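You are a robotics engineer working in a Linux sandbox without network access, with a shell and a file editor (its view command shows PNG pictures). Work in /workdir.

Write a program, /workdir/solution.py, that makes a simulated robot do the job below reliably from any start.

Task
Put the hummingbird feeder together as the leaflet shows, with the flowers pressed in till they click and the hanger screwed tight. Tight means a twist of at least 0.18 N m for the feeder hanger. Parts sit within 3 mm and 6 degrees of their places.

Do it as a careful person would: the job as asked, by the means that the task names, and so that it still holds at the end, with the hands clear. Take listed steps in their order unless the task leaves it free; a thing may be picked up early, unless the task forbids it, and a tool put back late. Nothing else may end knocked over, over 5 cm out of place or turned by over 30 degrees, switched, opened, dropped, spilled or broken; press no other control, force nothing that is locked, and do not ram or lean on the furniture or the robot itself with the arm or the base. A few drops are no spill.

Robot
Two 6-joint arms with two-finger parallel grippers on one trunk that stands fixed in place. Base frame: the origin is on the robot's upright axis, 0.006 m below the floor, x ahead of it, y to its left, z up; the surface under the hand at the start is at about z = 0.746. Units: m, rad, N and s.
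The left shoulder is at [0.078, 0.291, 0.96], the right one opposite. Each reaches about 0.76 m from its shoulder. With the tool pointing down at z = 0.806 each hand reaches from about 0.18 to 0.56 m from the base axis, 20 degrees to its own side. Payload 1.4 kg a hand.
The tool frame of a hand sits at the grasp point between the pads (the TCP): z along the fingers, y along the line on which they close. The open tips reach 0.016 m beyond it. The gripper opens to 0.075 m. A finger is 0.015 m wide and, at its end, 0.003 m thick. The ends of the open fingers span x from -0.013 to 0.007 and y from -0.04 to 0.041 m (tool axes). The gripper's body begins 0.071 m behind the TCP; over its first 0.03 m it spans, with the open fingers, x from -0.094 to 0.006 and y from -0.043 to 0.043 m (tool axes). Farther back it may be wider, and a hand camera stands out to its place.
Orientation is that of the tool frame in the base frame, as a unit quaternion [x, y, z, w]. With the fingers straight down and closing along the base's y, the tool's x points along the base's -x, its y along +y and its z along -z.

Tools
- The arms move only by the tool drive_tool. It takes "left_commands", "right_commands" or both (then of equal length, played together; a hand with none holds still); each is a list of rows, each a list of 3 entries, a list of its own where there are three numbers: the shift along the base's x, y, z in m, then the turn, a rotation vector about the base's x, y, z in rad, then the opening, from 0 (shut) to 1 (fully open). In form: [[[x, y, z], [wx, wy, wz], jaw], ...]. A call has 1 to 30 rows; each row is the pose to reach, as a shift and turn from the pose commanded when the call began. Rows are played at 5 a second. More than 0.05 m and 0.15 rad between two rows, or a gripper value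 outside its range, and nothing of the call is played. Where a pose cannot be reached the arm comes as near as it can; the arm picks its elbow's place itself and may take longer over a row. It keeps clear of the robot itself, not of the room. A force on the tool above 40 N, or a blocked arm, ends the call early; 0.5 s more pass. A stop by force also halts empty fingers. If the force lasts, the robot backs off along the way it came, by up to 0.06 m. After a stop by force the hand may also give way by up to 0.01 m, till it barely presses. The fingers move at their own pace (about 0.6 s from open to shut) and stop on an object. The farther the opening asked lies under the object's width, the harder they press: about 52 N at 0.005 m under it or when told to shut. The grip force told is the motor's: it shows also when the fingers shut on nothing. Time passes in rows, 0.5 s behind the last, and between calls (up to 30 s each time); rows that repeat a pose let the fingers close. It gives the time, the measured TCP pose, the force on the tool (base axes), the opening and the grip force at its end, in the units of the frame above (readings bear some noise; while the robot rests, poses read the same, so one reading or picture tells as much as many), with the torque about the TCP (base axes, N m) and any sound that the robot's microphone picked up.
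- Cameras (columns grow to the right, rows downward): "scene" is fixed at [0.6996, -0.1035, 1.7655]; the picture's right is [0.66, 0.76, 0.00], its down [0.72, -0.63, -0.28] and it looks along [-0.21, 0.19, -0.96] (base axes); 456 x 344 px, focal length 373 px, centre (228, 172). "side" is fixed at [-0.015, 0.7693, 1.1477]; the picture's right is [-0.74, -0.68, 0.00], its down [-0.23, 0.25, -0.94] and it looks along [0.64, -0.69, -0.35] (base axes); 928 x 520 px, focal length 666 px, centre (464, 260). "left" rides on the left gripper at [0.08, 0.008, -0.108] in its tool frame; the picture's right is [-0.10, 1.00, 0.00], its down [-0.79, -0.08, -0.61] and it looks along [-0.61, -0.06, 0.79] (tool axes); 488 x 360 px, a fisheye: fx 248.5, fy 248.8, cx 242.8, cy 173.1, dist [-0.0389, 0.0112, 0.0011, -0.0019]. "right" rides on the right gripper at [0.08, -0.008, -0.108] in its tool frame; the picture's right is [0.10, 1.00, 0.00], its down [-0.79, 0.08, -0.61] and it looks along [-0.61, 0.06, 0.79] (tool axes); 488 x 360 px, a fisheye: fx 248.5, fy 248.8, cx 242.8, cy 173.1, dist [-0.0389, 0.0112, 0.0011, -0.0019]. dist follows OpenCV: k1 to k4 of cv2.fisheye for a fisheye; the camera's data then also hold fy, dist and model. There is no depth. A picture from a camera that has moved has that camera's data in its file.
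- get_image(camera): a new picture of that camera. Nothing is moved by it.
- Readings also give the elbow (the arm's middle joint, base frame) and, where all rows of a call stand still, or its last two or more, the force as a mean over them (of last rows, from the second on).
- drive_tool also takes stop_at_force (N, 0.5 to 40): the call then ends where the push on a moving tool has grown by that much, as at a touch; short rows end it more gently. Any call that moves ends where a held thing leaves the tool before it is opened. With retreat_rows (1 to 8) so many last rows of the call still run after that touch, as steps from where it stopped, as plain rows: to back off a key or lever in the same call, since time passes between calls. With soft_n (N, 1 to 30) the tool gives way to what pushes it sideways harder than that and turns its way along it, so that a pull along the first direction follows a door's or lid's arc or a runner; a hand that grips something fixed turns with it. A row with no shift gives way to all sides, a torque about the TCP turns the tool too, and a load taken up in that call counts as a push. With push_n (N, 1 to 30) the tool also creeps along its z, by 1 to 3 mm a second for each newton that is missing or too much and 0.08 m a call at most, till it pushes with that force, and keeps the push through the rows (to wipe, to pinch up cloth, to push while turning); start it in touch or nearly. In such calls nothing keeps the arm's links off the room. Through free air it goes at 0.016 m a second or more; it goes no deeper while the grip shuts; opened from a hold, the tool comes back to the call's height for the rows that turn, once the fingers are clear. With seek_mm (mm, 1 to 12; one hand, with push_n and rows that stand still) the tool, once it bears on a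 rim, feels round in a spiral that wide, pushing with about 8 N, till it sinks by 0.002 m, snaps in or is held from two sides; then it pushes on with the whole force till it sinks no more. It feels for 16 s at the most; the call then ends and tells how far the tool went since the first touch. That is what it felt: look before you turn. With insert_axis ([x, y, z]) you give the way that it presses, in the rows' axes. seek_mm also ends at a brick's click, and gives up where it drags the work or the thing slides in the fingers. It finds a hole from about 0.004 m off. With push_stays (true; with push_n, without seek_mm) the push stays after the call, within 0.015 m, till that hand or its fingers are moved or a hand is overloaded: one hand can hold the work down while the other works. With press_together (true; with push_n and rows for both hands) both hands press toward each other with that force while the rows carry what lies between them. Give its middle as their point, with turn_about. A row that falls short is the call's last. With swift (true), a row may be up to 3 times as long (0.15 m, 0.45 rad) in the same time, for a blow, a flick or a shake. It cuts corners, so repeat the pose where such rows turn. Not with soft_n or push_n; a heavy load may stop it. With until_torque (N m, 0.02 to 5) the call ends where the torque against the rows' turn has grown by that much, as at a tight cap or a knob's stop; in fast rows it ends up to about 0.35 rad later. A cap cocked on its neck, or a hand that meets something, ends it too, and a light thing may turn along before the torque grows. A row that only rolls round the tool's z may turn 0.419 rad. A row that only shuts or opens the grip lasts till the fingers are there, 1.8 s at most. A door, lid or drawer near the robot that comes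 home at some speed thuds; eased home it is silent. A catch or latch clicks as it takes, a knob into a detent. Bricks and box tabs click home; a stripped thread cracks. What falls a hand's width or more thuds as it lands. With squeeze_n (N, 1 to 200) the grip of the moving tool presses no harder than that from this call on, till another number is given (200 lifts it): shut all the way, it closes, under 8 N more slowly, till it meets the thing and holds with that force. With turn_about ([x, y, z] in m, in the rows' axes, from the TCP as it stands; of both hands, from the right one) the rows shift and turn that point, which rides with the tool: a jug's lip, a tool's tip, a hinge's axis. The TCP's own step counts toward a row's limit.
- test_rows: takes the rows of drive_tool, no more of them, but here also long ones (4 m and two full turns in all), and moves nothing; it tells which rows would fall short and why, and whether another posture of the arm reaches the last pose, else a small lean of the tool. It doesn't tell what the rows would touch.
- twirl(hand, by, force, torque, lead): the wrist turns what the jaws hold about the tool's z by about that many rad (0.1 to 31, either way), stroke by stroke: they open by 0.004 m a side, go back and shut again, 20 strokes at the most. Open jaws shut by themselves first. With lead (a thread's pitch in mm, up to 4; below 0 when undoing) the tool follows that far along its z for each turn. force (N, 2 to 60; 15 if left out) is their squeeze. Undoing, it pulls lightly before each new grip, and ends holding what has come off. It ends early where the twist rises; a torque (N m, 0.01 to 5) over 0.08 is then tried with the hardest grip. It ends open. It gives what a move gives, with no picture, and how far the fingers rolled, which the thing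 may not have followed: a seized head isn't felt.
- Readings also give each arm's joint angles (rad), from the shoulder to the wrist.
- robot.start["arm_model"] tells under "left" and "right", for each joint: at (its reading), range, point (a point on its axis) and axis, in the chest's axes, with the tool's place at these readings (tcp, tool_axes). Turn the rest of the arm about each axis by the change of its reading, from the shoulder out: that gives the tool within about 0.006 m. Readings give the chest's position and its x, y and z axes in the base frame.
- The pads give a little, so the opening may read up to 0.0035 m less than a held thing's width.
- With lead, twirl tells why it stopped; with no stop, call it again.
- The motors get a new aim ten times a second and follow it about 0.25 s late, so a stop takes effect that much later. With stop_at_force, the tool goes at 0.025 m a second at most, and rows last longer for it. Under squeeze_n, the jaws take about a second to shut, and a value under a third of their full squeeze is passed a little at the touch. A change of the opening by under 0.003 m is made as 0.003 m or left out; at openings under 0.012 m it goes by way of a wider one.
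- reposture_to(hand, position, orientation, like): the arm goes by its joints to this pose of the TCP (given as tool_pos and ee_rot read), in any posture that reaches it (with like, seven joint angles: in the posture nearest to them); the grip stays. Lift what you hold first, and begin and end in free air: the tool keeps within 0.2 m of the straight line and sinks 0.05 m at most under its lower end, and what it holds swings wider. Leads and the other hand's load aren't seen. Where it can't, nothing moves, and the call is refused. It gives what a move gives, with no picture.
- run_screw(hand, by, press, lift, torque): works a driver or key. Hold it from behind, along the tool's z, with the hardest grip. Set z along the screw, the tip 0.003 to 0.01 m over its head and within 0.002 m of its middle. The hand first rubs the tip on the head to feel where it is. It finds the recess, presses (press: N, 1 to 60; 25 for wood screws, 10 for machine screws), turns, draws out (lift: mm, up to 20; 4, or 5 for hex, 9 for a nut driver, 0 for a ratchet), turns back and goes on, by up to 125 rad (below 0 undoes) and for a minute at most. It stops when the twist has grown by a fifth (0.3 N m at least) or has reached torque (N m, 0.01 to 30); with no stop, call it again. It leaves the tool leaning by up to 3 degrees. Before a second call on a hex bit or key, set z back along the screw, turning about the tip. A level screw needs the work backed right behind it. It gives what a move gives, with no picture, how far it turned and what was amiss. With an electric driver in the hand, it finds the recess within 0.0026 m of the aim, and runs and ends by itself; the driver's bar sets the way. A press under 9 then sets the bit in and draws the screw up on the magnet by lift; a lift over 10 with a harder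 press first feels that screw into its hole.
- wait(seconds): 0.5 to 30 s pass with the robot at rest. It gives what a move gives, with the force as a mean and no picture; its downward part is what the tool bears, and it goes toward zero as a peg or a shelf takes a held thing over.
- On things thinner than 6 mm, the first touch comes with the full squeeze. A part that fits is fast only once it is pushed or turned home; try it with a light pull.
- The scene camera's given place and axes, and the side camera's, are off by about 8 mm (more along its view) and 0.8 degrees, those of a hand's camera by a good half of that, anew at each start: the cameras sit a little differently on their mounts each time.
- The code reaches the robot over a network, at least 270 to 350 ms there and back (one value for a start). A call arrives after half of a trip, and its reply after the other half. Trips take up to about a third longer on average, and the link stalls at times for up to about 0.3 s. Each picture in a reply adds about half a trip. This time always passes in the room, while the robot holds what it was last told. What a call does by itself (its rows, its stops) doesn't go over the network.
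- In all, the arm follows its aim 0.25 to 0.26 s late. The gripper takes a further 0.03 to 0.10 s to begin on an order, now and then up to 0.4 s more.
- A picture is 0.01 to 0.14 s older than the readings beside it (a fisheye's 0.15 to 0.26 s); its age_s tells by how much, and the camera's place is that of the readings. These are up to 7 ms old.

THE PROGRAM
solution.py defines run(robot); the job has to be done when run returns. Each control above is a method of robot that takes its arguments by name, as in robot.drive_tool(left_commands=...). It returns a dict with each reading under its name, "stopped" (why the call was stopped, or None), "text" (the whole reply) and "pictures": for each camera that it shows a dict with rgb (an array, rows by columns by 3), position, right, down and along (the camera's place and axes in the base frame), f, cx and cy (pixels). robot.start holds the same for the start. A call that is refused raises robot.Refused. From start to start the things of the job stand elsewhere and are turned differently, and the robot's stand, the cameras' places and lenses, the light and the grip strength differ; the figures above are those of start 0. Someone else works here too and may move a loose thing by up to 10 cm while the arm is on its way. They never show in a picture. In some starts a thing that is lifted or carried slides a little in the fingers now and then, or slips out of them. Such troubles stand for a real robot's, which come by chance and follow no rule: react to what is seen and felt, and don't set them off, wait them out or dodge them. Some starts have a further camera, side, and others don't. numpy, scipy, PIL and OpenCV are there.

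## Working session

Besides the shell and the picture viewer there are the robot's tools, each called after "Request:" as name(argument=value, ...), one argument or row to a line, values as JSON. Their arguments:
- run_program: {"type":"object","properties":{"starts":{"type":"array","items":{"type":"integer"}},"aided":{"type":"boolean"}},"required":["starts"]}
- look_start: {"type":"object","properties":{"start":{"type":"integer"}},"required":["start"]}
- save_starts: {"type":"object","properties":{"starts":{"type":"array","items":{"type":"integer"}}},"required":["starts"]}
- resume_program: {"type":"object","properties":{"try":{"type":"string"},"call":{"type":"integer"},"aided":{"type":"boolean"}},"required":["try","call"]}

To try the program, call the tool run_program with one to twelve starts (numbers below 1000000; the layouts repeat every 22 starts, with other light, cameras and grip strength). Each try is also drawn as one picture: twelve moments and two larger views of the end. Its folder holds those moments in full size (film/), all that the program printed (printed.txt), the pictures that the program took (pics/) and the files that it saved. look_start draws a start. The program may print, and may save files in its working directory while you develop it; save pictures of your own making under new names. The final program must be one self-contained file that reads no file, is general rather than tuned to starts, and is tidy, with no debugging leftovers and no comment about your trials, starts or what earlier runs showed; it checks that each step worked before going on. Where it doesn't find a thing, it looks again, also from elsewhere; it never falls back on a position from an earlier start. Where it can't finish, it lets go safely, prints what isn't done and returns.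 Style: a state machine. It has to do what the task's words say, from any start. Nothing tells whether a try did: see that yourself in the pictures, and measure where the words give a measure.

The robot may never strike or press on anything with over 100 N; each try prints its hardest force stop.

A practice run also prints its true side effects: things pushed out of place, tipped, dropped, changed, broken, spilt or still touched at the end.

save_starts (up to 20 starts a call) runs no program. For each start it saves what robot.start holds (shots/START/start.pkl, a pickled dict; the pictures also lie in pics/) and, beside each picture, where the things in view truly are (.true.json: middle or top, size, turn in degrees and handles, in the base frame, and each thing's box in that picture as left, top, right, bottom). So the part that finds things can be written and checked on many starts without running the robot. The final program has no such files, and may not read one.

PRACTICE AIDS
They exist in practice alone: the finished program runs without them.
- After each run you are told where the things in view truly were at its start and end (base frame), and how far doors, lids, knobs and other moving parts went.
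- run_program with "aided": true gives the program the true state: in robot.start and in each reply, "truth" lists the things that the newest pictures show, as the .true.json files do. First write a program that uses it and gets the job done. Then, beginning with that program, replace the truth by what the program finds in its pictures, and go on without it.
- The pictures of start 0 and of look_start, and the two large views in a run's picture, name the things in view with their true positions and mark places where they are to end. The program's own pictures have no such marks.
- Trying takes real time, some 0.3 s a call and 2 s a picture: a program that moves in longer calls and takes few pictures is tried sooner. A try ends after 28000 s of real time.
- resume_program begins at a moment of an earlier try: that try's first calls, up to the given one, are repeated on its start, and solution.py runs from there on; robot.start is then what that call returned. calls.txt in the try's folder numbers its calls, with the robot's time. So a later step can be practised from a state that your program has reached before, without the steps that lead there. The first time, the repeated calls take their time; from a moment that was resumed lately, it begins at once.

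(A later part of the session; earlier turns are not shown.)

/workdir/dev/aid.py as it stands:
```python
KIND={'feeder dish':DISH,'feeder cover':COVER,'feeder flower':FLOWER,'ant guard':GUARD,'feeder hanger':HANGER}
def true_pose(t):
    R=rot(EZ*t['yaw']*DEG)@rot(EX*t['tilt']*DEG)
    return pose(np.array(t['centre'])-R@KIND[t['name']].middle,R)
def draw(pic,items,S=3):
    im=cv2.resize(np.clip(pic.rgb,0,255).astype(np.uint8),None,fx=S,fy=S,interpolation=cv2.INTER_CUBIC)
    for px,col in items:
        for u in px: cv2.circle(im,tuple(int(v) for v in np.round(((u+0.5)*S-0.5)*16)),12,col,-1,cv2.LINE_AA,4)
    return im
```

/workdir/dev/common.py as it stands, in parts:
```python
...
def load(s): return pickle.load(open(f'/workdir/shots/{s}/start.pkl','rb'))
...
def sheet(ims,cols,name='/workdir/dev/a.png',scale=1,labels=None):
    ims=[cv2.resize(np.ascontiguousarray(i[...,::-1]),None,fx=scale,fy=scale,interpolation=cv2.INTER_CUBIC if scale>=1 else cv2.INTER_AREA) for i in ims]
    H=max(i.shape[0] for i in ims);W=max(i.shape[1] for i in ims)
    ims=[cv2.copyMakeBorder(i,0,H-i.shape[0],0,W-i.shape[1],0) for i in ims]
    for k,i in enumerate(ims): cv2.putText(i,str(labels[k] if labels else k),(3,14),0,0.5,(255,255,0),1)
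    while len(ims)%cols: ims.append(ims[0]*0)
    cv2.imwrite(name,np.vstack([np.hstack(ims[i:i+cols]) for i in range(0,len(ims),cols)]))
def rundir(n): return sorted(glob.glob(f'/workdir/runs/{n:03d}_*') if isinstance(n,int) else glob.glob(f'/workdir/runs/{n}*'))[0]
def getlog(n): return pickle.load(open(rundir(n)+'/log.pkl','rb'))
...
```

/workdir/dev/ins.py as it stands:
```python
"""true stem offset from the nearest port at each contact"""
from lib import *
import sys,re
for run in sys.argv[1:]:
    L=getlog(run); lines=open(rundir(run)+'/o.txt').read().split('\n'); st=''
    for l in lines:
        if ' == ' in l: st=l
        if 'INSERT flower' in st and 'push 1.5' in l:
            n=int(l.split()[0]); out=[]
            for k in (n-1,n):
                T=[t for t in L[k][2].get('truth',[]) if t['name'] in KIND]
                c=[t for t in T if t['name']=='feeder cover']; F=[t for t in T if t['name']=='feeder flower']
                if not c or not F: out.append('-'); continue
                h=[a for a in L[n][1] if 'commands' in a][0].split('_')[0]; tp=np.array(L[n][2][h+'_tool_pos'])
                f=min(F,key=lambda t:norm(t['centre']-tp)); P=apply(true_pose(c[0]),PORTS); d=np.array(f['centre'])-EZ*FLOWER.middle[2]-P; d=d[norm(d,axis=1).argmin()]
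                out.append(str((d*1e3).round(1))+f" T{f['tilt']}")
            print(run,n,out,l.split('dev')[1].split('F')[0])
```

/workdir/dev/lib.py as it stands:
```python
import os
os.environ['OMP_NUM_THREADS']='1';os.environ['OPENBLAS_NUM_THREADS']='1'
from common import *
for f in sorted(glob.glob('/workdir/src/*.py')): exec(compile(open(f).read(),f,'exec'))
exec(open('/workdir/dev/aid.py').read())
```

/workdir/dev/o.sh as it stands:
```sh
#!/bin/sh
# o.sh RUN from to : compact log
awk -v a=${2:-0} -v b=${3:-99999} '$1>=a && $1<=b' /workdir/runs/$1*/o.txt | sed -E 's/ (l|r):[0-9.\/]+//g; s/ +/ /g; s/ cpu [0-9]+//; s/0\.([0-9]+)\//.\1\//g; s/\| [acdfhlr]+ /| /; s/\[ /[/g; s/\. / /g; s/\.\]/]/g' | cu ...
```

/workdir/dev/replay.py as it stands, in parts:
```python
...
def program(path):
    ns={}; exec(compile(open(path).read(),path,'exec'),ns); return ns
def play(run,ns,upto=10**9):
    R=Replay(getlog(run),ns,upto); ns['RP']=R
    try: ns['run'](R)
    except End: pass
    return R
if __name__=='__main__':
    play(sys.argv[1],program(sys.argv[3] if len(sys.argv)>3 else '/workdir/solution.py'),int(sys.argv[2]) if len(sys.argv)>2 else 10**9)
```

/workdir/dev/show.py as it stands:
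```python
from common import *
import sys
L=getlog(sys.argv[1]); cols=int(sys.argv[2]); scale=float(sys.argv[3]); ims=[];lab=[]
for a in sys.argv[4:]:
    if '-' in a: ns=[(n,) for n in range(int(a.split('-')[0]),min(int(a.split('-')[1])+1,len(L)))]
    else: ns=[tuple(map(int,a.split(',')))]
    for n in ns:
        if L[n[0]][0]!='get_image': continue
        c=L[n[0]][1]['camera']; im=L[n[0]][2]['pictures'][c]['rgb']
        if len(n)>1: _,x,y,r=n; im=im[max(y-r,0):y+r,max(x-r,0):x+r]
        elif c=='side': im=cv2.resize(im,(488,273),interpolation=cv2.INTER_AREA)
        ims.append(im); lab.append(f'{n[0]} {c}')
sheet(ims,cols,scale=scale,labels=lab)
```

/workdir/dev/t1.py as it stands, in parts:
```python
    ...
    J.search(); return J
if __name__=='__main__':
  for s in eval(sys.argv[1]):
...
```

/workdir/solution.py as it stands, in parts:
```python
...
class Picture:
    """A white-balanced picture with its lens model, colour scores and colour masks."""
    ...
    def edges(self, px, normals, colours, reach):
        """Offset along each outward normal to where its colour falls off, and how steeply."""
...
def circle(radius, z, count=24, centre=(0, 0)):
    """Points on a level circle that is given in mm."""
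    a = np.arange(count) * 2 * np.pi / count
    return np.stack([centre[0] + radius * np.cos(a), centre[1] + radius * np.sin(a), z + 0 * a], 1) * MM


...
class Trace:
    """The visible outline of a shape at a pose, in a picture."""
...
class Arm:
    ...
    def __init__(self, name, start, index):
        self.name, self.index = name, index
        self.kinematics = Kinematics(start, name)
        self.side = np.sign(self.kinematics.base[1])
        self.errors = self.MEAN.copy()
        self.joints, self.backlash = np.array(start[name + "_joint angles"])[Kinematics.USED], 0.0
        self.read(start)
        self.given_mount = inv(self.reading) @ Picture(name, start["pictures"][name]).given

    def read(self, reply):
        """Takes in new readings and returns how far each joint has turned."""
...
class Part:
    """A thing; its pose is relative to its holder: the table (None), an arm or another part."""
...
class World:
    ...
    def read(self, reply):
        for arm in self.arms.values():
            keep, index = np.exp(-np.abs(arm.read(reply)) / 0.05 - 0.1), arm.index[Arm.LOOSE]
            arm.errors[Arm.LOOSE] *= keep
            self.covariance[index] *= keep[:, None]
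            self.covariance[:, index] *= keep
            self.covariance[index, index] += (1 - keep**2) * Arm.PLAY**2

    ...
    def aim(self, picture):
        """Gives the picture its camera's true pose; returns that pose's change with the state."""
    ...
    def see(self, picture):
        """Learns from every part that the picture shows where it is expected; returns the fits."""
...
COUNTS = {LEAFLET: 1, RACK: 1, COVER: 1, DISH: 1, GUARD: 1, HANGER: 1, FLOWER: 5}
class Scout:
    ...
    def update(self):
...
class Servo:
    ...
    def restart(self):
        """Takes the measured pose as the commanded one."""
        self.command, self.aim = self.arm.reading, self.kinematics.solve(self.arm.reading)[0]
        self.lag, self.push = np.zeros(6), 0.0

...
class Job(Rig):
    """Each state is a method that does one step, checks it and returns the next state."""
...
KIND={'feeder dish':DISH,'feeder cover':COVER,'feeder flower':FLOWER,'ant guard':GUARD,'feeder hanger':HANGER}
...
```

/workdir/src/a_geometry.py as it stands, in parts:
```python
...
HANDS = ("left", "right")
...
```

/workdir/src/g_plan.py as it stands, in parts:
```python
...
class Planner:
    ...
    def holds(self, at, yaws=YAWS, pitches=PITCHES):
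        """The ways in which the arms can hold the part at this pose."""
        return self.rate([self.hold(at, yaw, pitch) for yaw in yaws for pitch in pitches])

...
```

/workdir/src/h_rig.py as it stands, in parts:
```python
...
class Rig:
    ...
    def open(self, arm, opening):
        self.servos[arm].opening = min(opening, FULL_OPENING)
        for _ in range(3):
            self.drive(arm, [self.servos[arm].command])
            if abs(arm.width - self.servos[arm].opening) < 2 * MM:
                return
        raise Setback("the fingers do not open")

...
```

View /workdir/dev/a.png

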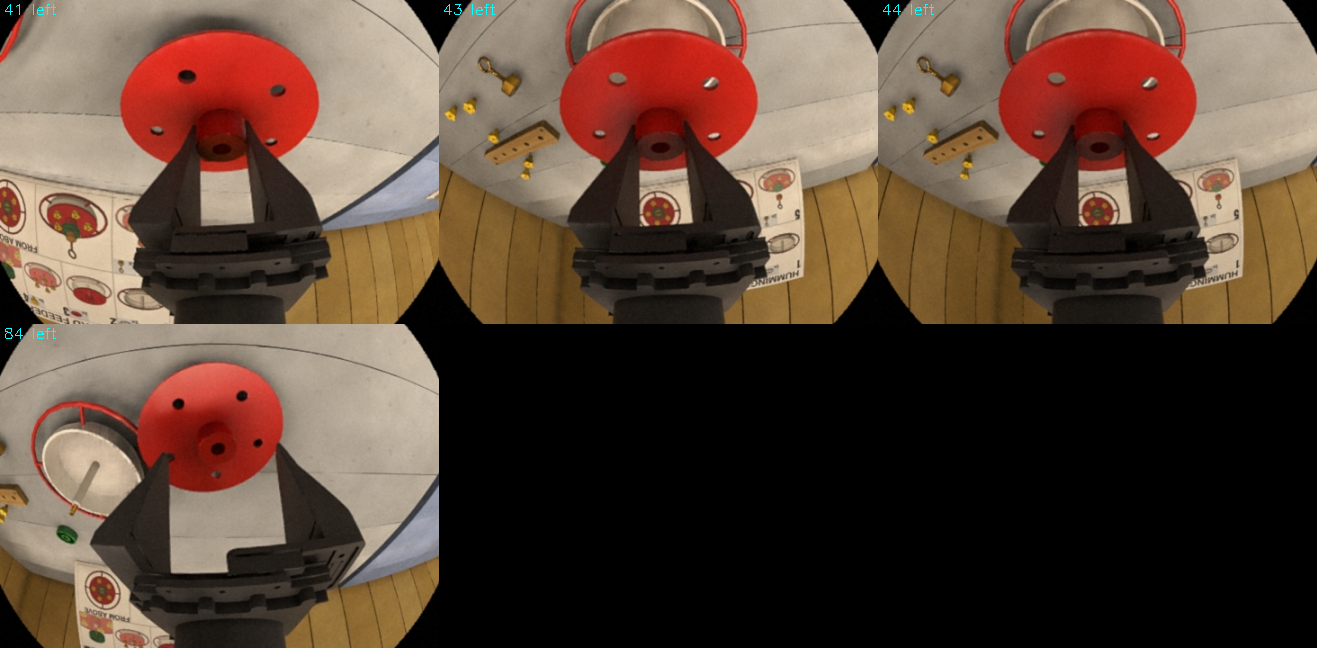

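```bash
cd /workdir/dev && sed -i 's#runs/$1\*/o.txt#runs/$1/o.txt#' o.sh && sed -i "s#glob.glob(f'/workdir/runs/{n}\*')#glob.glob(f'/workdir/runs/{n}')#" common.py && n=$(grep -m1 "APPROACH ant" ../runs/012_start1/o.txt | cut -d' ' -f1); ./o.sh 012_start1 $n 800 | sed -E 's/ f:[0-9.\/]+//g' | grep -v "CHOOSE\|CARRY\|scout scene\|GRASP" | cut -c1-130 | head -150
```

```text
449 == APPROACH ant guard t 759
451 scout right a:.83/7/1.0 h:.74/3/1.0 | ant guard [421 -316 738] t180 err [-3.7 -2.2 -1.9] T0
451 pick r [421 -316 739] y-3 p5 t0 r0 g20 c1.1 drop r [370 -300 739] y-0 p5 t0 r0 g20 c-2.9
453 look a:.84/1/1.0 h:.83/2/0.8 | ant guard [421 -316 738] t180 err [-3.7 -2.2 -1.8] T0
455 look a:.82/1/1.0 h:.85/2/0.4 | ant guard [421 -316 738] t180 err [-3.7 -2.2 -1.8] T0
456 shut 46.5 26.2
458 look a:.88/1/1.0 h:.85/1/1.0 | ant guard [419 -316 768] t179 err [-3.7 -2.2 -0.8] T0
458 == SET_DOWN ant guard t 776
460 scout right a:.77/0/1.0 h:.80/1/1.0 | ant guard [371 -300 774] t178 err [-3.8 -1.5 -0.5] T0
462 push 0 dev [-0.5 1.4 -0.3] F [-1.8 0 -0.2] M 0.01 ['snap']
465 scout right d:.92/0/0.2 a:.82/1/1.0 h:.82/1/1.0 | ant guard [370 -298 738] t180 err [-3.5 -1.5 -2.2] T0
466 == APPROACH ant guard t 788
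468 scout right d:.91/1/0.2 a:.82/1/1.0 h:.80/1/1.0 | ant guard [370 -298 738] t180 err [-3.5 -1.4 -2.1] T0
468 pick r [370 -298 739] y0 p5 t0 r0 g20 c1.1 drop r [370 -300 739] y-0 p5 t0 r0 g20 c-2.9
470 look a:.78/2/1.0 h:.83/1/1.0 | ant guard [370 -298 738] t180 err [-3.6 -1.5 -2 ] T0
472 look a:.81/2/1.0 h:.86/1/1.0 | ant guard [370 -298 738] t180 err [-3.8 -1.5 -1.9] T0
473 shut 46.5 29.0
475 look a:.83/0/1.0 h:.82/1/1.0 | ant guard [369 -298 768] t180 err [-3.9 -1.5 -0.7] T0
475 == SET_DOWN ant guard t 802
477 scout right a:.83/0/1.0 h:.82/1/1.0 | ant guard [367 -300 774] t179 err [-3.9 -1.1 -0.1] T0
479 push 0 dev [-0.3 -0.9 -0.5] F [-1.7 0.7 0.6] M -0.01 ['snap']
482 scout right a:.85/1/1.0 h:.79/1/1.0 | ant guard [369 -301 738] t180 err [-3.7 -1.7 -2.1] T0
483 == APPROACH ant guard t 813
485 scout right d:.95/4/0.2 a:.84/3/1.0 h:.79/3/1.0 | ant guard [369 -301 738] t180 err [-3.8 -1.7 -2 ] T0
485 pick r [369 -301 739] y-0 p5 t0 r0 g20 c1.1 drop r [370 -300 739] y-0 p5 t0 r0 g20 c-2.9
487 look a:.81/2/1.0 h:.82/1/1.0 | ant guard [369 -301 738] t180 err [-4 -1.7 -1.9] T0
489 look a:.74/3/1.0 h:.85/1/1.0 | ant guard [369 -301 738] t180 err [-4 -1.7 -1.9] T0
490 shut 46.5 25.9
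492 look a:.78/1/1.0 h:.81/1/1.0 | ant guard [367 -300 768] t179 err [-4.7 -1.2 -0.4] T0
492 == SET_DOWN ant guard t 828
494 scout right a:.82/0/1.0 h:.82/1/1.0 | ant guard [369 -300 774] t179 err [-4.6 -1.4 -0.2] T0
496 push 0 dev [0.7 0 0.4] F [0.5 -1.1 -0.1] M 0.01 ['snap']
499 scout right d:.93/0/0.2 a:.83/0/1.0 h:.79/0/1.0 | ant guard [371 -300 738] t180 err [-3.9 -1.5 -2 ] T0
500 == APPROACH ant guard t 839
502 scout right d:.92/1/0.2 a:.85/1/1.0 h:.81/0/1.0 | ant guard [371 -300 738] t180 err [-3.9 -1.5 -2 ] T0
502 pick r [371 -300 739] y0 p5 t0 r0 g20 c1.1 drop r [370 -300 739] y-0 p5 t0 r0 g20 c-2.9
504 look a:.80/1/1.0 h:.83/1/1.0 | ant guard [371 -300 738] t180 err [-4 -1.6 -1.9] T0
506 look a:.81/1/1.0 h:.85/1/1.0 | ant guard [371 -300 738] t180 err [-4 -1.6 -1.9] T0
507 shut 46.5 26.1
509 look a:.81/1/1.0 h:.83/1/1.0 | ant guard [369 -300 768] t179 err [-3.9 -1.4 -1.2] T0
509 == SET_DOWN ant guard t 854
511 scout right a:.83/0/1.0 h:.83/1/1.0 | ant guard [369 -300 775] t179 err [-4.2 -1.6 -0.4] T0
512 !! SETBACK set_down stopped in row 7 (right hand): the held thing left the tool; the commanded pose is now the measured one
512 == RECOVER ant guard t 859
513 push 0 dev [0.6 0.9 -0.3] F [-0.21 0.14 0.41] M 0.02 ['snap']
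515 == SEARCH ant guard t 864
517 adopt? ant guard 0.86 [370 -296 730] 0
517 scout right d:.84/1/0.3 h:.83/0/1.0 a:.87/0/1.0 | -
517 == SEARCH ant guard t 866
517 leaflet [701 113 863] t0
517 dish [331 61 770] t0 err [-4.4 -0.2 -1.8] T0
517 rack [472 -169 736] t0
517 hanger [401 -104 739] t102 err [-4.4 -0.5 -1.7] T102
517 ant guard [369 -296 738] t0 err [-3.6 -0.9 -2.1] T0
518 == APPROACH ant guard t 866
520 scout right d:.90/1/0.2 a:.84/0/1.0 h:.83/1/1.0 | ant guard [369 -296 738] t0 err [-3.6 -0.9 -2.1] T0
520 pick r [369 -296 741] y0 p20 t0 r0 g20 c0.1 drop None
522 look a:.65/1/1.0 h:.84/1/1.0 | ant guard [369 -296 738] t0 err [-3.6 -0.8 -2.1] T0
524 look a:.57/0/1.0 h:.85/1/1.0 | ant guard [369 -296 738] t0 err [-3.6 -0.8 -2 ] T0
525 shut 45.9 28.0
527 look a:.59/0/1.0 h:.82/1/1.0 | ant guard [368 -296 767] t1 err [-3.7 -1.5 -1.8] T0
527 goal r [331 61 795] y60 p20 t-0 r0 g20 c0.1
527 == INSERT ant guard t 881
529 scout right d:.85/2/0.6 c:.94/4/0.4 a:.48/0/1.0 | ant guard [331 60 845] t0 err [-4.1 1.5 -2.1] T0
534 look d:.83/2/0.5 c:.95/3/0.4 a:.49/1/1.0 | ant guard [330 62 823] t0 err [-3.6 1.7 -2.7] T0
535 push 1.5 dev [-0.7 -2.8 -4.9] F [-0.9 -2.1 0.4] M -0.02 []
536 push 1.5 dev [-1.5 -0.7 -3.2] F [1 1 -0.5] M 0.03 []
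537 push 1.5 dev [-1.4 -1.3 -1 ] F [-0.3 -0.3 2.1] M 0.03 []
538 push 0 dev [-0.4 -0.2 -0.5] F [-0.2 -0.3 0.2] M 0.02 []
540 == VERIFY ant guard t 907
541 look d:.81/2/0.7 c:.96/2/0.3 a:.93/1/1.0 | ant guard [330 59 792] t0 err [-4.7 0.2 -2 ] T0
542 == APPROACH hanger t 907
544 adopt? dish 0.61 [330 58 730] 0
544 scout right d:.64/9/0.6 c:.85/1/0.6 h:.82/1/1.0 a:.64/5/1.0 | hanger [401 -104 739] t102 err [-4.4 -0.5 -1.7] T102
544 pick r [418 -87 744] y45 p45 t102 r0 g9 c3.1 drop None
546 look d:.67/8/0.7 c:.75/2/0.8 h:.84/2/1.0 a:.72/1/1.0 | hanger [401 -104 739] t102 err [-4.4 -0.5 -1.8] T102
548 push 0 dev [0.7 0.5 3.1] F [-4.6 -2.5 4.8] M -0.07 []
549 push 0 dev [0.8 0.2 2.9] F [-3.4 -1.7 5.8] M -0.06 []
550 push 0 dev [0.7 0.4 2.8] F [-4.4 -3.2 6.7] M -0.09 []
551 look d:.68/5/0.7 c:.74/2/0.7 h:.77/0/1.0 a:.70/9/0.8 | hanger [401 -104 739] t102 err [-4.4 -0.5 -1.8] T102
552 push 0 dev [1.1 0.1 3.2] F [-5.5 -2.6 6.4] M -0.06 []
553 push 0 dev [1 0.7 2.9] F [-5.5 -2.6 8.8] M -0.08 []
554 push 0 dev [1.1 0.4 2.8] F [-6.8 -3.8 8.8] M -0.13 []
555 push 0 dev [1.2 0.1 2.9] F [-4.8 -3.1 8.2] M -0.1 []
556 look d:.74/5/0.7 c:.72/3/0.7 h:.80/2/1.0 a:.63/5/0.8 | hanger [401 -104 739] t102 err [-4.4 -0.5 -1.8] T102
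557 push 0 dev [1.1 0.9 3.1] F [-7.5 -4.1 9.8] M -0.14 []
558 push 0 dev [1 0.7 3 ] F [-7.3 -3.9 10.3] M -0.13 []
559 push 0 dev [0.9 1 2.9] F [-6.9 -3.3 10.6] M -0.12 []
560 push 0 dev [0.6 1.3 2.8] F [-6.3 -4.2 10 ] M -0.13 []
561 look d:.68/5/0.7 c:.74/4/0.7 h:.76/1/1.0 a:.73/4/0.8 | hanger [401 -104 739] t102 err [-4.4 -0.5 -1.8] T102
562 shut 27.0 60.1
564 look d:.61/1/0.7 c:.86/1/0.7 h:.79/0/1.0 a:.76/1/1.0 | hanger [396 -108 758] t100 err [-4.9 -0.5 -1.2] T100
564 goal r [360 -310 745] y-60 p-40 t15 r0 g20 c1.8
564 == SET_DOWN hanger t 939
566 scout right h:.82/0/1.0 | hanger [353 -304 793] t16 err [-4.7 -0.8 -0.9] T15
568 push 0 dev [-2.1 -0.5 4.2] F [-1.2 -0.5 6.5] M -0.13 []
571 scout right h:.91/0/1.0 | hanger [359 -314 767] t0 err [-4.2 -1.8 -0.9] T0
572 == APPROACH hanger t 957
574 scout right d:.93/1/0.2 h:.78/2/1.0 | hanger [359 -314 767] t0 err [-4.1 -1.6 -0.9] T0
574 pick r [359 -314 742] y0 p0 t0 r0 g20 c0.1 drop None
576 look h:.77/1/1.0 | hanger [359 -314 767] t0 err [-4 -1.5 -0.9] T0
578 look h:.76/2/1.0 | hanger [359 -314 767] t0 err [-4 -1.5 -0.8] T0
579 shut 26.1 60.1
581 look h:.68/0/1.0 | hanger [357 -314 795] t1 err [-4.6 -1.9 -0.1] T1
581 goal r [330 58 812] y143 p0 t0 r0 g20 c1.7
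581 == INSERT hanger t 972
583 scout right d:.89/5/0.7 c:.95/4/0.4 a:.84/4/0.8 h:.46/1/1.0 | hanger [329 58 872] t1 err [-4.8 -0.5 -1.3] T1
584 look d:.87/3/0.7 c:.95/2/0.4 a:.84/0/0.8 h:.45/1/1.0 | hanger [329 58 872] t1 err [-4.8 -0.4 -1 ] T1
590 look d:.90/3/0.7 c:.95/4/0.3 a:.88/1/0.5 h:.53/2/1.0 | hanger [330 58 849] t1 err [-4.3 -1.4 -0.7] T1
593 look d:.86/2/0.7 c:.96/2/0.3 a:.89/0/0.5 h:.50/0/1.0 | hanger [330 58 852] t0 err [-3.6 -1.6 -0.7] T1
594 push 1.5 dev [-1.4 -0.6 -1.6] F [-1.2 -1.3 0.6] M -0.03 []
594 == SCREW hanger t 993
595 push 9.0 dev [-3.1 0 -3 ] F [-1.4 -2.7 8 ] M 0.01 []
596 push 9.0 dev [-0.9 -1.7 -3.8] F [-3 -1.4 6 ] M 0.09 []
600 push 9.0 dev [-2.2 -0.2 -3.5] F [0.2 0.3 7.1] M 0.02 []
601 push 9.0 dev [-1.7 -1.1 -3.4] F [0.1 1 4.4] M -0.02 []
602 push 0 dev [-1.3 -0.5 -1.7] F [0.3 -0.6 -0.6] M 0.01 []
604 push 0 dev [2.8 1 3.7] F [1.8 2.9 -0.3] M -0.05 []
605 look d:.86/1/0.8 c:.95/2/0.4 a:.87/20/0.6 h:.62/2/0.8 | hanger [329 57 839] t0 err [-4.8 -0.8 -2.3] T0
605 == SCREW hanger t 1016
608 shut 26.4 60.1
609 push 9.0 dev [-0.6 0.2 0.5] F [0.8 -0.5 6.7] M -0.01 []
610 push 9.0 dev [0.3 -1.1 0.4] F [0.6 0 6.4] M 0.04 []
611 push 9.0 dev [-0.2 -0 0.4] F [0.7 0.2 10.6] M 0.03 []
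612 push 9.0 dev [-0.2 0.2 0.3] F [-1.2 0.5 6.1] M 0.0 []
613 push 0 dev [0.3 1.3 2.2] F [-0.5 0.5 -0.2] M -0.02 []
615 push 0 dev [0.5 1.4 1.6] F [0.1 0.7 -0.5] M 0.0 []
616 look d:.87/1/0.8 c:.96/6/0.3 a:.87/3/0.5 h:.70/2/0.8 | hanger [330 58 839] t0 err [-5 -0.5 -1.2] T0
616 == SCREW hanger t 1041
621 shut 26.4 59.5
622 push 9.0 dev [-1.1 0.8 -1 ] F [1.4 1.7 10.4] M 0.02 []
623 push 9.0 dev [0.5 -0.6 -1.7] F [-0.7 -3.1 7.5] M 0.0 []
624 push 9.0 dev [0 0.5 -1.3] F [0.3 -0.2 7.9] M 0.07 []
625 push 9.0 dev [0.2 -0.2 -1.6] F [0.1 0.3 7.8] M 0.0 []
626 push 0 dev [0.5 -0.5 0.3] F [-0.1 -0.3 0.1] M -0.02 []
628 push 0 dev [-1.5 1.2 -0.2] F [0 0.6 0.4] M -0.01 []
629 look d:.87/1/0.7 c:.94/0/0.4 a:.88/1/0.5 h:.64/2/0.8 | hanger [331 57 838] t0 err [-4.4 -0.4 -1.6] T0
629 == SCREW hanger t 1068
632 shut 26.1 60.5
633 push 9.0 dev [-3 1.1 -2.2] F [1.3 2.8 8.3] M 0.01 []
634 push 9.0 dev [-0.3 -1 -2.7] F [0.3 -1.5 6.8] M 0.01 []
635 push 9.0 dev [-0.9 -0.6 -2.7] F [-1.2 0 8 ] M 0.0 []
636 push 9.0 dev [-0.4 -0.5 -2.7] F [-0.1 -0.4 6.9] M 0.0 []
637 push 0 dev [-0.6 -0.2 -0.6] F [-0.7 0.1 0.5] M -0.01 []
639 push 0 dev [-0.9 -0.1 -0.2] F [0 -0.8 0.3] M 0.01 []
640 look d:.87/1/0.7 c:.96/1/0.4 a:.88/3/0.5 h:.68/1/0.8 | hanger [331 56 838] t0 err [-4.4 -0.7 -1 ] T0
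640 == SCREW hanger t 1092
642 shut 26.1 60.1
643 push 9.0 dev [-0.4 -0.8 -2 ] F [0.4 -0.3 7.7] M -0.04 []
644 push 9.0 dev [-1.4 -0.3 -2.2] F [-1.1 -1.4 7.6] M -0.02 []
```

```bash
cd /workdir/dev && ./o.sh 012_start1 655 730 | grep -v "CHOOSE\|CARRY\|scout scene\|GRASP\|push 0" | cut -c1-150 | head -60; cat > yaw.py <<'E'
from lib import *
import sys
L=getlog(sys.argv[1]); o=[]
for n in range(int(sys.argv[2]),min(int(sys.argv[3]),len(L))):
    if L[n][0]=='drive_tool':
        T={t['name']:t for t in L[n][2]['truth']}
        s=f"h{T['feeder hanger']['yaw']:.0f} d{T['feeder dish']['yaw']:.0f} rel{(T['feeder hanger']['yaw']-T['feeder dish']['yaw'])%360:.0f}"
        if not o or s!=o[-1][1]: o.append((n,s))
print('; '.join(f'{n}:{s}' for n,s in o))
E
python3 yaw.py 012_start1 640 740
```

```text
655 push 9.0 dev [-1.3 -0.8 -2.3] F [1.2 0 8.1] M 0.05 []
656 push 9.0 dev [-0.7 -2.8 -2.4] F [-1 -0.3 7.2] M 0.08 []
663 look d:.56/1/0.7 c:.96/1/0.3 a:.84/1/0.5 h:.60/1/0.8 f:.91/13/1.0 f:.92/0/1.0 f:.77/2/1.0 f:.82/1/0.3 f:.83/0/0.2 | hanger [332 53 838] t1 err [-2
663 == SCREW hanger t 1142
667 shut 26.1 59.8
668 push 9.0 dev [-1.8 -0.3 -2 ] F [0.1 -1.4 7.5] M -0.01 []
669 push 9.0 dev [-1.7 -2.4 -2 ] F [-0.3 -0.7 6.5] M 0.06 []
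670 push 9.0 dev [-4.7 -2.4 -1.7] F [0.7 0.9 7.7] M 0.09 []
674 push 9.0 dev [-4.4 -2.8 -1.6] F [-0.4 0.2 8.2] M 0.12 []
681 look d:.86/2/0.7 c:.95/1/0.3 a:.84/9/0.5 h:.52/1/0.8 f:.00/0/1.0 f:.00/0/1.0 f:.00/0/0.9 f:.00/0/0.3 | hanger [329 51 837] t0 err [-3.4 -1.2 -0.6]
681 == SCREW hanger t 1175
683 shut 26.1 60.2
684 push 9.0 dev [0.2 -0.4 -1.3] F [0.8 -0.4 6.8] M -0.07 []
685 push 9.0 dev [0.4 -1 -1.5] F [-0.3 -1.7 7.7] M 0.06 []
686 push 9.0 dev [-0.4 -3.4 -1.1] F [-1.2 -1.5 6.3] M 0.05 []
687 push 9.0 dev [-3.4 -4.1 -1.2] F [0.8 0.6 9.2] M 0.06 []
691 look d:.57/1/0.7 c:.95/2/0.3 a:.88/2/0.5 h:.67/10/0.8 f:.15/3/1.0 f:.17/0/1.0 f:.23/15/0.9 f:.13/5/0.2 | hanger [326 47 837] t1 err [-4 -0.2 -0.9]
691 == SCREW hanger t 1198
693 shut 26.1 60.8
694 push 9.0 dev [-0.8 -0.5 -2.5] F [0.5 1 6.8] M 0.03 []
695 push 9.0 dev [-0.9 -2.7 -2.2] F [-0.8 -0.3 5.6] M 0.09 []
699 push 9.0 dev [-4.1 -3.5 -1.6] F [0.7 2.5 8.4] M 0.15 []
703 push 9.0 dev [-4.4 -3 -2 ] F [0.3 0 9.1] M 0.12 []
710 look d:.65/2/0.7 c:.96/2/0.3 a:.87/4/0.5 h:.56/7/0.8 f:.10/1/1.0 f:.13/0/1.0 f:.21/1/0.9 f:.27/0/0.2 | hanger [323 44 838] t0 err [-3.2 -1.5 -0.3]
710 == SCREW hanger t 1232
712 shut 26.1 59.7
713 push 9.0 dev [-1.2 -0.1 -1.3] F [1.2 0.8 7.9] M 0.03 []
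714 push 9.0 dev [-1.3 -0.5 -1.3] F [-1 -1.4 7.4] M 0.13 []
718 push 24 dev [-2.5 0.1 -3.6] F [0 -0.2 23.9] M 0.11 []
719 push 24 dev [-3.7 1.1 -3.9] F [-0.4 -0.3 22.1] M 0.32 []
723 push 26 dev [-4.4 0.3 -4.6] F [-0.7 1.8 23.9] M 0.18 []
724 push 26 dev [-1.9 -0.3 -4.6] F [0.5 -0.6 24.2] M 0.26 []
728 push 28 dev [-2.6 -0.7 -5.3] F [-0.1 0.2 26.7] M 0.15 []
729 push 28 dev [-1.3 -1.9 -6.2] F [0.8 0.3 25.6] M 0.3 []
641:h-11 d-105 rel94; 642:h-11 d-104 rel93; 644:h-71 d-104 rel33; 645:h-131 d-104 rel333; 646:h169 d-105 rel274; 647:h168 d-105 rel273; 654:h109 d-105 rel214; 655:h48 d-105 rel153; 656:h-11 d-110 rel99; 660:h-12 d-111 rel99; 669:h-71 d-169 rel98; 670:h-131 d132 rel97; 674:h169 d72 rel97; 679:h168 d72 rel96; 683:h169 d72 rel97; 685:h109 d13 rel96; 686:h50 d-47 rel97; 687:h-10 d-106 rel96; 688:h-11 d-107 rel96; 695:h-70 d-166 rel96; 699:h-130 d134 rel96; 703:h170 d74 rel96; 707:h169 d73 rel96; 714:h110 d15 rel95; 718:h110 d14 rel96; 719:h98 d14 rel84; 723:h96 d14 rel82; 724:h84 d1 rel83; 728:h83 d1 rel82; 729:h70 d-11 rel81; 733:h70 d-12 rel82; 734:h56 d-25 rel81; 738:h55 d-25 rel80; 739:h41 d-38 rel79
```

```bash
cd /workdir/dev && cat > holds.py <<'E'
from lib import *
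import sys
for run in sorted(glob.glob('/workdir/runs/'+sys.argv[1]+'/log.pkl')):
    L=pickle.load(open(run,'rb')); o=[]; on={}
    for n,(c,k,r) in enumerate(L):
        if c!='drive_tool' or isinstance(r,str): continue
        for h in HANDS:
            held=r[h+'_grasp_force']>10 and r[h+'_grip_width']>.005; slip='left the tool' in str(r['stopped']) and h in r['stopped']
            if held and h not in on and not slip: on[h]=(r['t'],r[h+'_grip_width'],r[h+'_grasp_force'])
            elif h in on and (not held or slip):
                t,w,f=on.pop(h); o.append(f"{w*1e3:.0f}/{f:.0f}N:{r['t']-t:.0f}s"+(f'[SLIP@{n}]' if slip else ''))
            elif slip: o.append(f'[squirt@{n}]')
    print(run.split('/')[-2],' '.join(o))
E
python3 holds.py '0*'; ./o.sh 012_start8 454 690 | grep -v "CHOOSE\|CARRY\|scout scene\|GRASP\|push\|leaflet\|rack\|hanger\|ant guard\|PRESS\|VERIFY" | sed -E 's/ [dchaf]:[0-9.\/]+//g' | cut -c1-110 | awk '$1<497 || ($1>570 && $1<600)'
```

```text
454 !! SETBACK insert stopped in row 8 (right hand): the held thing left the tool; the commanded pose is now t
454 == RECOVER flower t 754
456 == SEARCH flower t 757
458 scout right | -
458 == SEARCH flower t 759
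458 dish [347 -52 774] t0 err [-0.1 -4.1 2 ] T0
458 flower [686 -293 744] t0 err [0.1 -9.2 1.2] T0
458 flower [692 -186 744] t0 err [0.4 -8.5 1.2] T0
458 flower [294 -432 744] t180 err [-5.5 -5 1.1] T180
459 == SEARCH flower t 759
461 scout right | -
461 == SEARCH flower t 764
463 scout right | -
463 == SEARCH flower t 772
466 scout left | -
466 == SEARCH flower t 782
466 dish [347 -52 774] t0 err [-0.2 -4 2 ] T0
466 flower [686 -293 744] t0 err [0.1 -9.1 1.2] T0
466 flower [692 -185 744] t0 err [0.4 -8.3 1.3] T0
466 flower [295 -432 744] t180 err [-5.2 -4.7 1.2] T180
467 == SEARCH flower t 782
469 scout left | -
469 == SEARCH flower t 786
471 scout left | -
471 == SEARCH flower t 788
471 dish [347 -52 774] t0 err [-0.2 -3.9 2 ] T0
471 flower [686 -293 744] t0 err [0.1 -9 1.2] T0
471 flower [692 -185 744] t0 err [0.4 -8.2 1.3] T0
471 flower [295 -432 744] t180 err [-5.2 -4.7 1.2] T180
472 == APPROACH flower t 788
475 scout right | flower [295 -431 745] t180 err [-5.3 -3.9 1.6] T180
475 pick r [295 -432 743] y-75 p-40 t-180 r0 g20 c1.7 drop None
477 look | flower [295 -431 745] t180 err [-5.4 -3.8 1.6] T180
482 look | flower [295 -431 745] t180 err [-5.4 -3.7 1.7] T180
487 look | flower [294 -431 745] t180 err [-5.5 -3.7 1.7] T180
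492 look | flower [294 -431 745] t180 err [-5.5 -3.7 1.7] T180
493 !! SETBACK grasp stopped in row 1 (right hand): the held thing left the tool; the commanded pose is now th
493 == RECOVER flower t 824
571 == APPROACH flower t 961
574 scout right | flower [290 -412 745] t180 err [-4.8 -3.9 2 ] T180
574 pick r [291 -413 744] y15 p-40 t-180 r0 g20 c1.7 drop None
577 look | flower [290 -412 745] t180 err [-4.9 -3.9 2.1] T180
580 look | flower [290 -412 745] t180 err [-4.9 -3.9 2 ] T180
581 !! SETBACK grasp stopped in row 1 (right hand): the held thing left the tool; the commanded pose is now th
581 == RECOVER flower t 983
586 removed flower [290.1 -411.9 756.5]
586 adopt? flower 0.74 [266 -420 756] 180
586 scout right | -
586 removed flower [290.1 -411.9 756.5]
586 == SEARCH flower t 993
588 scout right | -
588 == SEARCH flower t 998
588 dish [344 -54 774] t0 err [0.2 -4.2 2.3] T0
588 flower [266 -420 745] t180 err [-5 -4.2 1.9] T180
589 == SEARCH flower t 998
591 scout right | -
591 == SEARCH flower t 1003
593 scout right | -
593 == SEARCH flower t 1010
596 scout left | -
596 == SEARCH flower t 1020
596 dish [344 -54 774] t0 err [0.1 -4.1 2.3] T0
596 flower [266 -420 745] t180 err [-4.9 -4.1 1.9] T180
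597 == SEARCH flower t 1020
599 scout left | -
599 == SEARCH flower t 1024
599 dish [344 -54 774] t0 err [0.2 -4.1 2.3] T0
599 flower [266 -420 745] t180 err [-4.9 -4.1 1.9] T180Traceback (most recent call last):
  File "/workdir/dev/holds.py", line 5, in <module>
    for n,(c,k,r) in enumerate(L):
          ^^^^^^^
ValueError: too many values to unpack (expected 3)
```

```bash
cd /workdir/dev && python3 holds.py '00[789]*';  python3 holds.py '01*'; python3 show.py 012_start8 3 3 492,244,190,70 580,244,190,70 $(./o.sh 012_start8 600 630 | grep -B1 shut | head -1 | cut -d' ' -f1),244,190,70; grep -h "pick\|shut" ../runs/012_start8/o.txt | tail -5
```

```text
007_start1 10/60N:9s 31/60N:35s 22/60N:53s 22/60N:33s 22/60N:43s
007_start16 10/51N:9s 31/51N:39s 22/51N:56s [squirt@144] 22/51N:2s[SLIP@144] 22/52N:49s
007_start8 10/51N:10s 31/51N:35s 22/51N:58s 22/51N:48s 23/51N:46s
008_start0 
008_start1 
008_start2 
008_start3 
009_start1 31/59N:18s 46/60N:18s 27/60N:16s 26/60N:36s 26/60N:15s 26/60N:15s 26/60N:15s 26/60N:15s 26/60N:15s 26/60N:15s 36/60N:15s 36/59N:15s 37/60N:15s 36/60N:15s 36/60N:15s 34/60N:2s
009_start14 31/58N:19s 46/58N:18s 27/58N:15s 26/58N:32s 26/57N:16s 26/58N:16s 26/58N:16s 26/57N:16s 26/58N:16s 26/58N:16s 6/58N:16s 6/59N:16s 6/58N:16s
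009_start21 31/54N:24s 22/54N:47s 22/54N:31s 22/54N:36s 22/54N:23s 22/54N:26s
009_start6 
010_start1 
010_start16 
010_start21 
011_start16 31/51N:23s 22/51N:16s 22/51N:14s 22/51N:15s 22/51N:18s
011_start2 
011_start20 
011_start6 30/58N:24s 22/21N:15s
012_start1 10/60N:11s 31/26N:20s [squirt@77] 22/30N:3s[SLIP@77] 22/28N:17s 22/28N:24s 22/29N:33s [squirt@267] 22/28N:97s[SLIP@267] 22/28N:16s 22/28N:52s 22/28N:80s 22/29N:21s 46/26N:10s 46/29N:10s 46/26N:10s [squirt@512] 46/26N:7s[SLIP@512] 46/28N:24s 27/60N:17s 26/60N:40s 26/60N:13s 26/60N:13s 26/60N:13s 26/60N:13s 26/60N:17s 26/60N:21s 26/60N:13s 26/61N:25s 26/60N:70s 26/60N:27s 27/60N:7s
012_start11 10/57N:12s 31/26N:22s 22/28N:22s 22/28N:133s 23/28N:1079s 10/57N:139s
012_start14 31/28N:86s[SLIP@80]
012_start8 10/51N:12s 31/30N:22s 22/29N:26s [squirt@238] 22/28N:181s[SLIP@238] [squirt@454] 22/29N:313s[SLIP@454] [squirt@493] [squirt@493] 22/30N:18s 22/30N:22s [squirt@581] [squirt@581] 21/28N:20s 22/29N:40s
608    pick r [ 266. -420.  744.] y0 p-40 t-180 r0 g20 c1.7 drop None
626    shut 20.7 28.4
641    pick l [475. 231. 745.] y75 p-40 t-73 r0 g20 c2.1 drop None
651    shut 21.9 29.1
689    pick None drop None
```

View /workdir/dev/a.png

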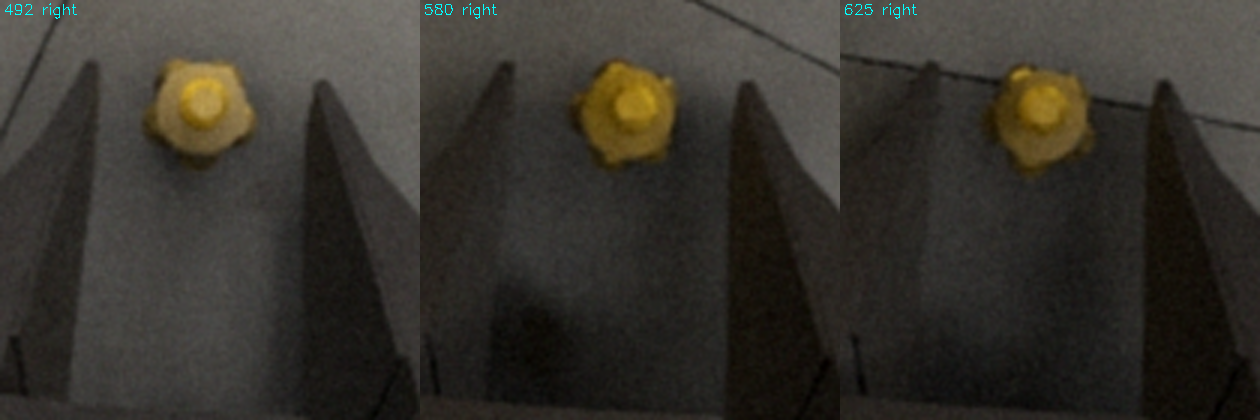

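```bash
cd /workdir
cd dev && cat > gcrop.py <<'E'
from lib import *
import sys
ims=[];lab=[]
for run in sys.argv[1:]:
    L=getlog(run); c=[]
    for n,(k,a,r) in enumerate(L):
        if k!='get_image' or a['camera'] not in HANDS: continue
        rgb=r['pictures'][a['camera']]['rgb'].astype(int); m=((rgb[...,1]-rgb[...,0]>.2*(rgb.max(-1)+12))&(rgb[...,1]-rgb[...,2]>10)).astype(np.uint8)
        N,l,s,ce=cv2.connectedComponentsWithStats(m)
        if N<2: continue
        i=s[1:,4].argmax()+1
        if s[i,4]>900: x,y=ce[i].astype(int); q=int(max(s[i,2:4])*.65); c.append((n,cv2.resize(cv2.getRectSubPix(rgb.astype(np.uint8),(2*q,2*q),(int(x),int(y))),(150,150),interpolation=cv2.INTER_CUBIC)))
    for i in np.unique(np.linspace(0,len(c)-1,8).astype(int)) if c else []: ims.append(c[i][1]); lab.append(f'{run[9:]}:{c[i][0]}')
sheet(ims,8,labels=lab)
E
python3 gcrop.py 012_start1 012_start8 012_start11 012_start14
```

```text
(no output)
```

View /workdir/dev/a.png

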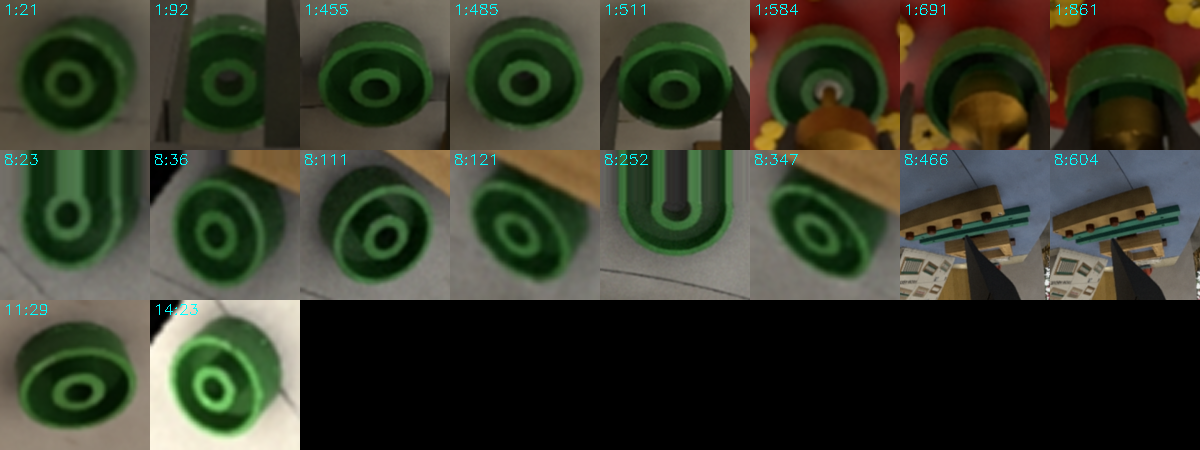

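```bash
cd /workdir/dev && df -h /workdir | tail -1; du -sh ../runs; cat > pack.py <<'E'
def pack(W):
    """the world as plain data"""
    ref=lambda h: None if h is None else h.name if isinstance(h,Arm) else W.parts.index(h)
    used=np.flatnonzero(np.diag(W.covariance)>0); C=W.covariance[np.ix_(used,used)]
    return dict(n=len(W.covariance),used=used,cov=C[np.triu_indices(len(used))],table=W.table,foot=np.array(W.footprints),stands={k:v[0].copy() for k,v in W.stands.items()},
        arms={h:{k:np.copy(getattr(a,k)) for k in('errors','joints','backlash','reading','width')} for h,a in W.arms.items()},
        parts=[dict(vars(p),shape=p.shape.name,holder=ref(p.holder)) for p in W.parts])
E
cat > snap.py <<'E'
"""restore(run,n) -> (Job, Picture) in the current src, as the run's program had it when picture n came"""
from lib import *
import sys,functools
@functools.lru_cache(1)
def snaps(run):
    f=rundir(run)+'/snaps.pkl'
    if not os.path.exists(f):
        import replay,io,contextlib
        ns=replay.program(rundir(run)+'/solution.py'); exec(open('/workdir/dev/pack.py').read(),ns); S={}; pic=ns['Rig'].picture
        def g(s,c): r=pic(s,c); S[ns['RP'].i]=ns['pack'](s.world); return r
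        ns['Rig'].picture=g
        with contextlib.redirect_stdout(io.StringIO()): replay.play(run,ns)
        pickle.dump(S,open(f,'wb'))
    return pickle.load(open(f,'rb')),getlog(run)
def restore(run,n):
    S,L=snaps(run); s=S[n]; J=Job(type('R',(),dict(start=L[0][2]))); W=J.world; k=len(s['used'])
    C=np.zeros((k,k)); C[np.triu_indices(k)]=s['cov']; C=C+np.triu(C,1).T; W.covariance=np.zeros((s['n'],)*2); W.covariance[np.ix_(s['used'],s['used'])]=C
    W.table=s['table']; W.footprints=list(s['foot'])
    for k,v in s['stands'].items(): W.stands[k][0][:]=v
    for h,a in s['arms'].items():
        for k,v in a.items(): setattr(W.arms[h],k,v.copy() if v.ndim else float(v))
        J.servos[W.arms[h]].restart()
    W.parts=[Part(None,None,None) for _ in s['parts']]
    for p,d in zip(W.parts,s['parts']):
        vars(p).update(d); p.shape={q.name:q for q in COUNTS}[d['shape']]; h=d['holder']; p.holder=None if h is None else W.arms[h] if isinstance(h,str) else W.parts[h]
    c=L[n][1]['camera']; P=Picture(c,L[n][2]['pictures'][c]); W.aim(P); J.truth=[t for t in L[n][2].get('truth',[]) if t['name'] in KIND]
    return J,P
def overlay(fit,size=300,wide=.62):
    P=fit.picture; t=Trace(P,fit.shape,fit.pose,fit.hidden); off,st=P.edges(t.px,t.normals,t.colours,2); ok=(np.abs(off)<.8)&(st>2.5)
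    c=(t.px.max(0)+t.px.min(0))/2; q=np.ptp(t.px,axis=0).max()*wide+4; k=size/2/q
    im=cv2.warpAffine(np.clip(P.rgb*1.3,0,255).astype(np.uint8),np.array([[k,0,size/2-k*c[0]],[0,k,size/2-k*c[1]]]),(size,size),flags=cv2.INTER_CUBIC)
    for u,o in zip(t.px,ok): cv2.circle(im,tuple(int(v) for v in ((u-c)*k+size/2)*16),20,(0,255,255) if o else (255,0,255),-1,cv2.LINE_AA,4)
    return im
if __name__=='__main__':
    ims=[];lab=[]
    for a in sys.argv[2:]:
        n,k=a.split(':'); J,P=restore(sys.argv[1],int(n))
        for p,f in J.world.see(P).items():
            if p.shape.name[0] in k and f.share>.15: ims.append(overlay(f)); lab.append(f'{n} {f.support:.2f}')
    sheet(ims,min(4,len(ims)),labels=lab)
E
(python3 -c "
from snap import *
snaps('012_start8');snaps('012_start14')" &) ; time python3 snap.py 012_start1 524:a 529:a 583:h 548:r
```

```text
/dev/vda        252G  3.6G   78G   5% /
1.9G	../runsTraceback (most recent call last):
  File "/workdir/dev/snap.py", line 37, in <module>
    n,k=a.split(':'); J,P=restore(sys.argv[1],int(n))
                          ~~~~~~~^^^^^^^^^^^^^^^^^^^^
  File "/workdir/dev/snap.py", line 16, in restore
    S,L=snaps(run); s=S[n]; J=Job(type('R',(),dict(start=L[0][2]))); W=J.world; k=len(s['used'])
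                      ~^^^
KeyError: 548

real	2m2.751s
user	1m57.899s
sys	0m1.977s
```

View /workdir/dev/a.png

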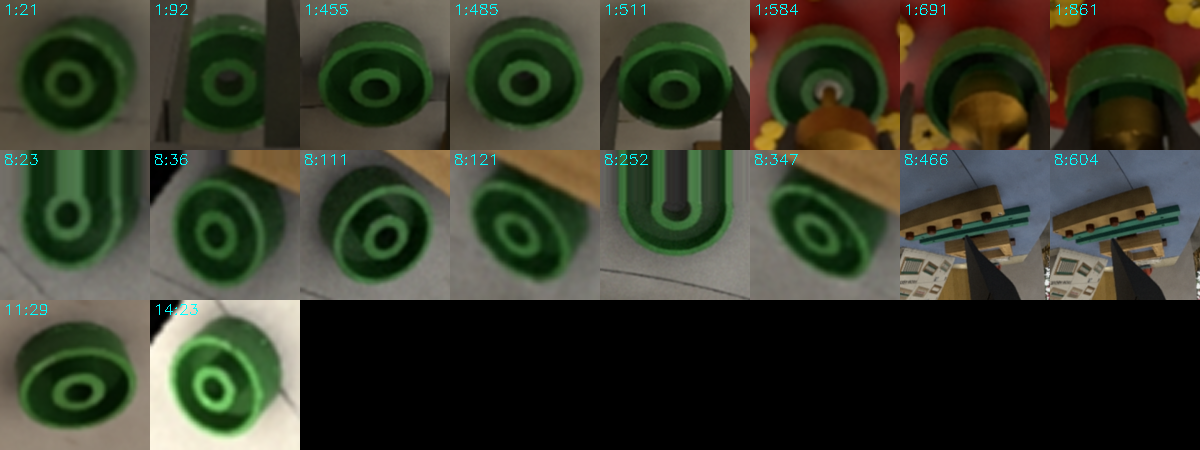

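```bash
cd /workdir/dev && python3 snap.py 012_start1 524:a 529:a 583:h 551:rh 629:h 681:h 544:d 616:a; (python3 -c "
from snap import *
snaps('012_start11')" >/dev/null 2>&1 &)
```

```text
(no output)
```

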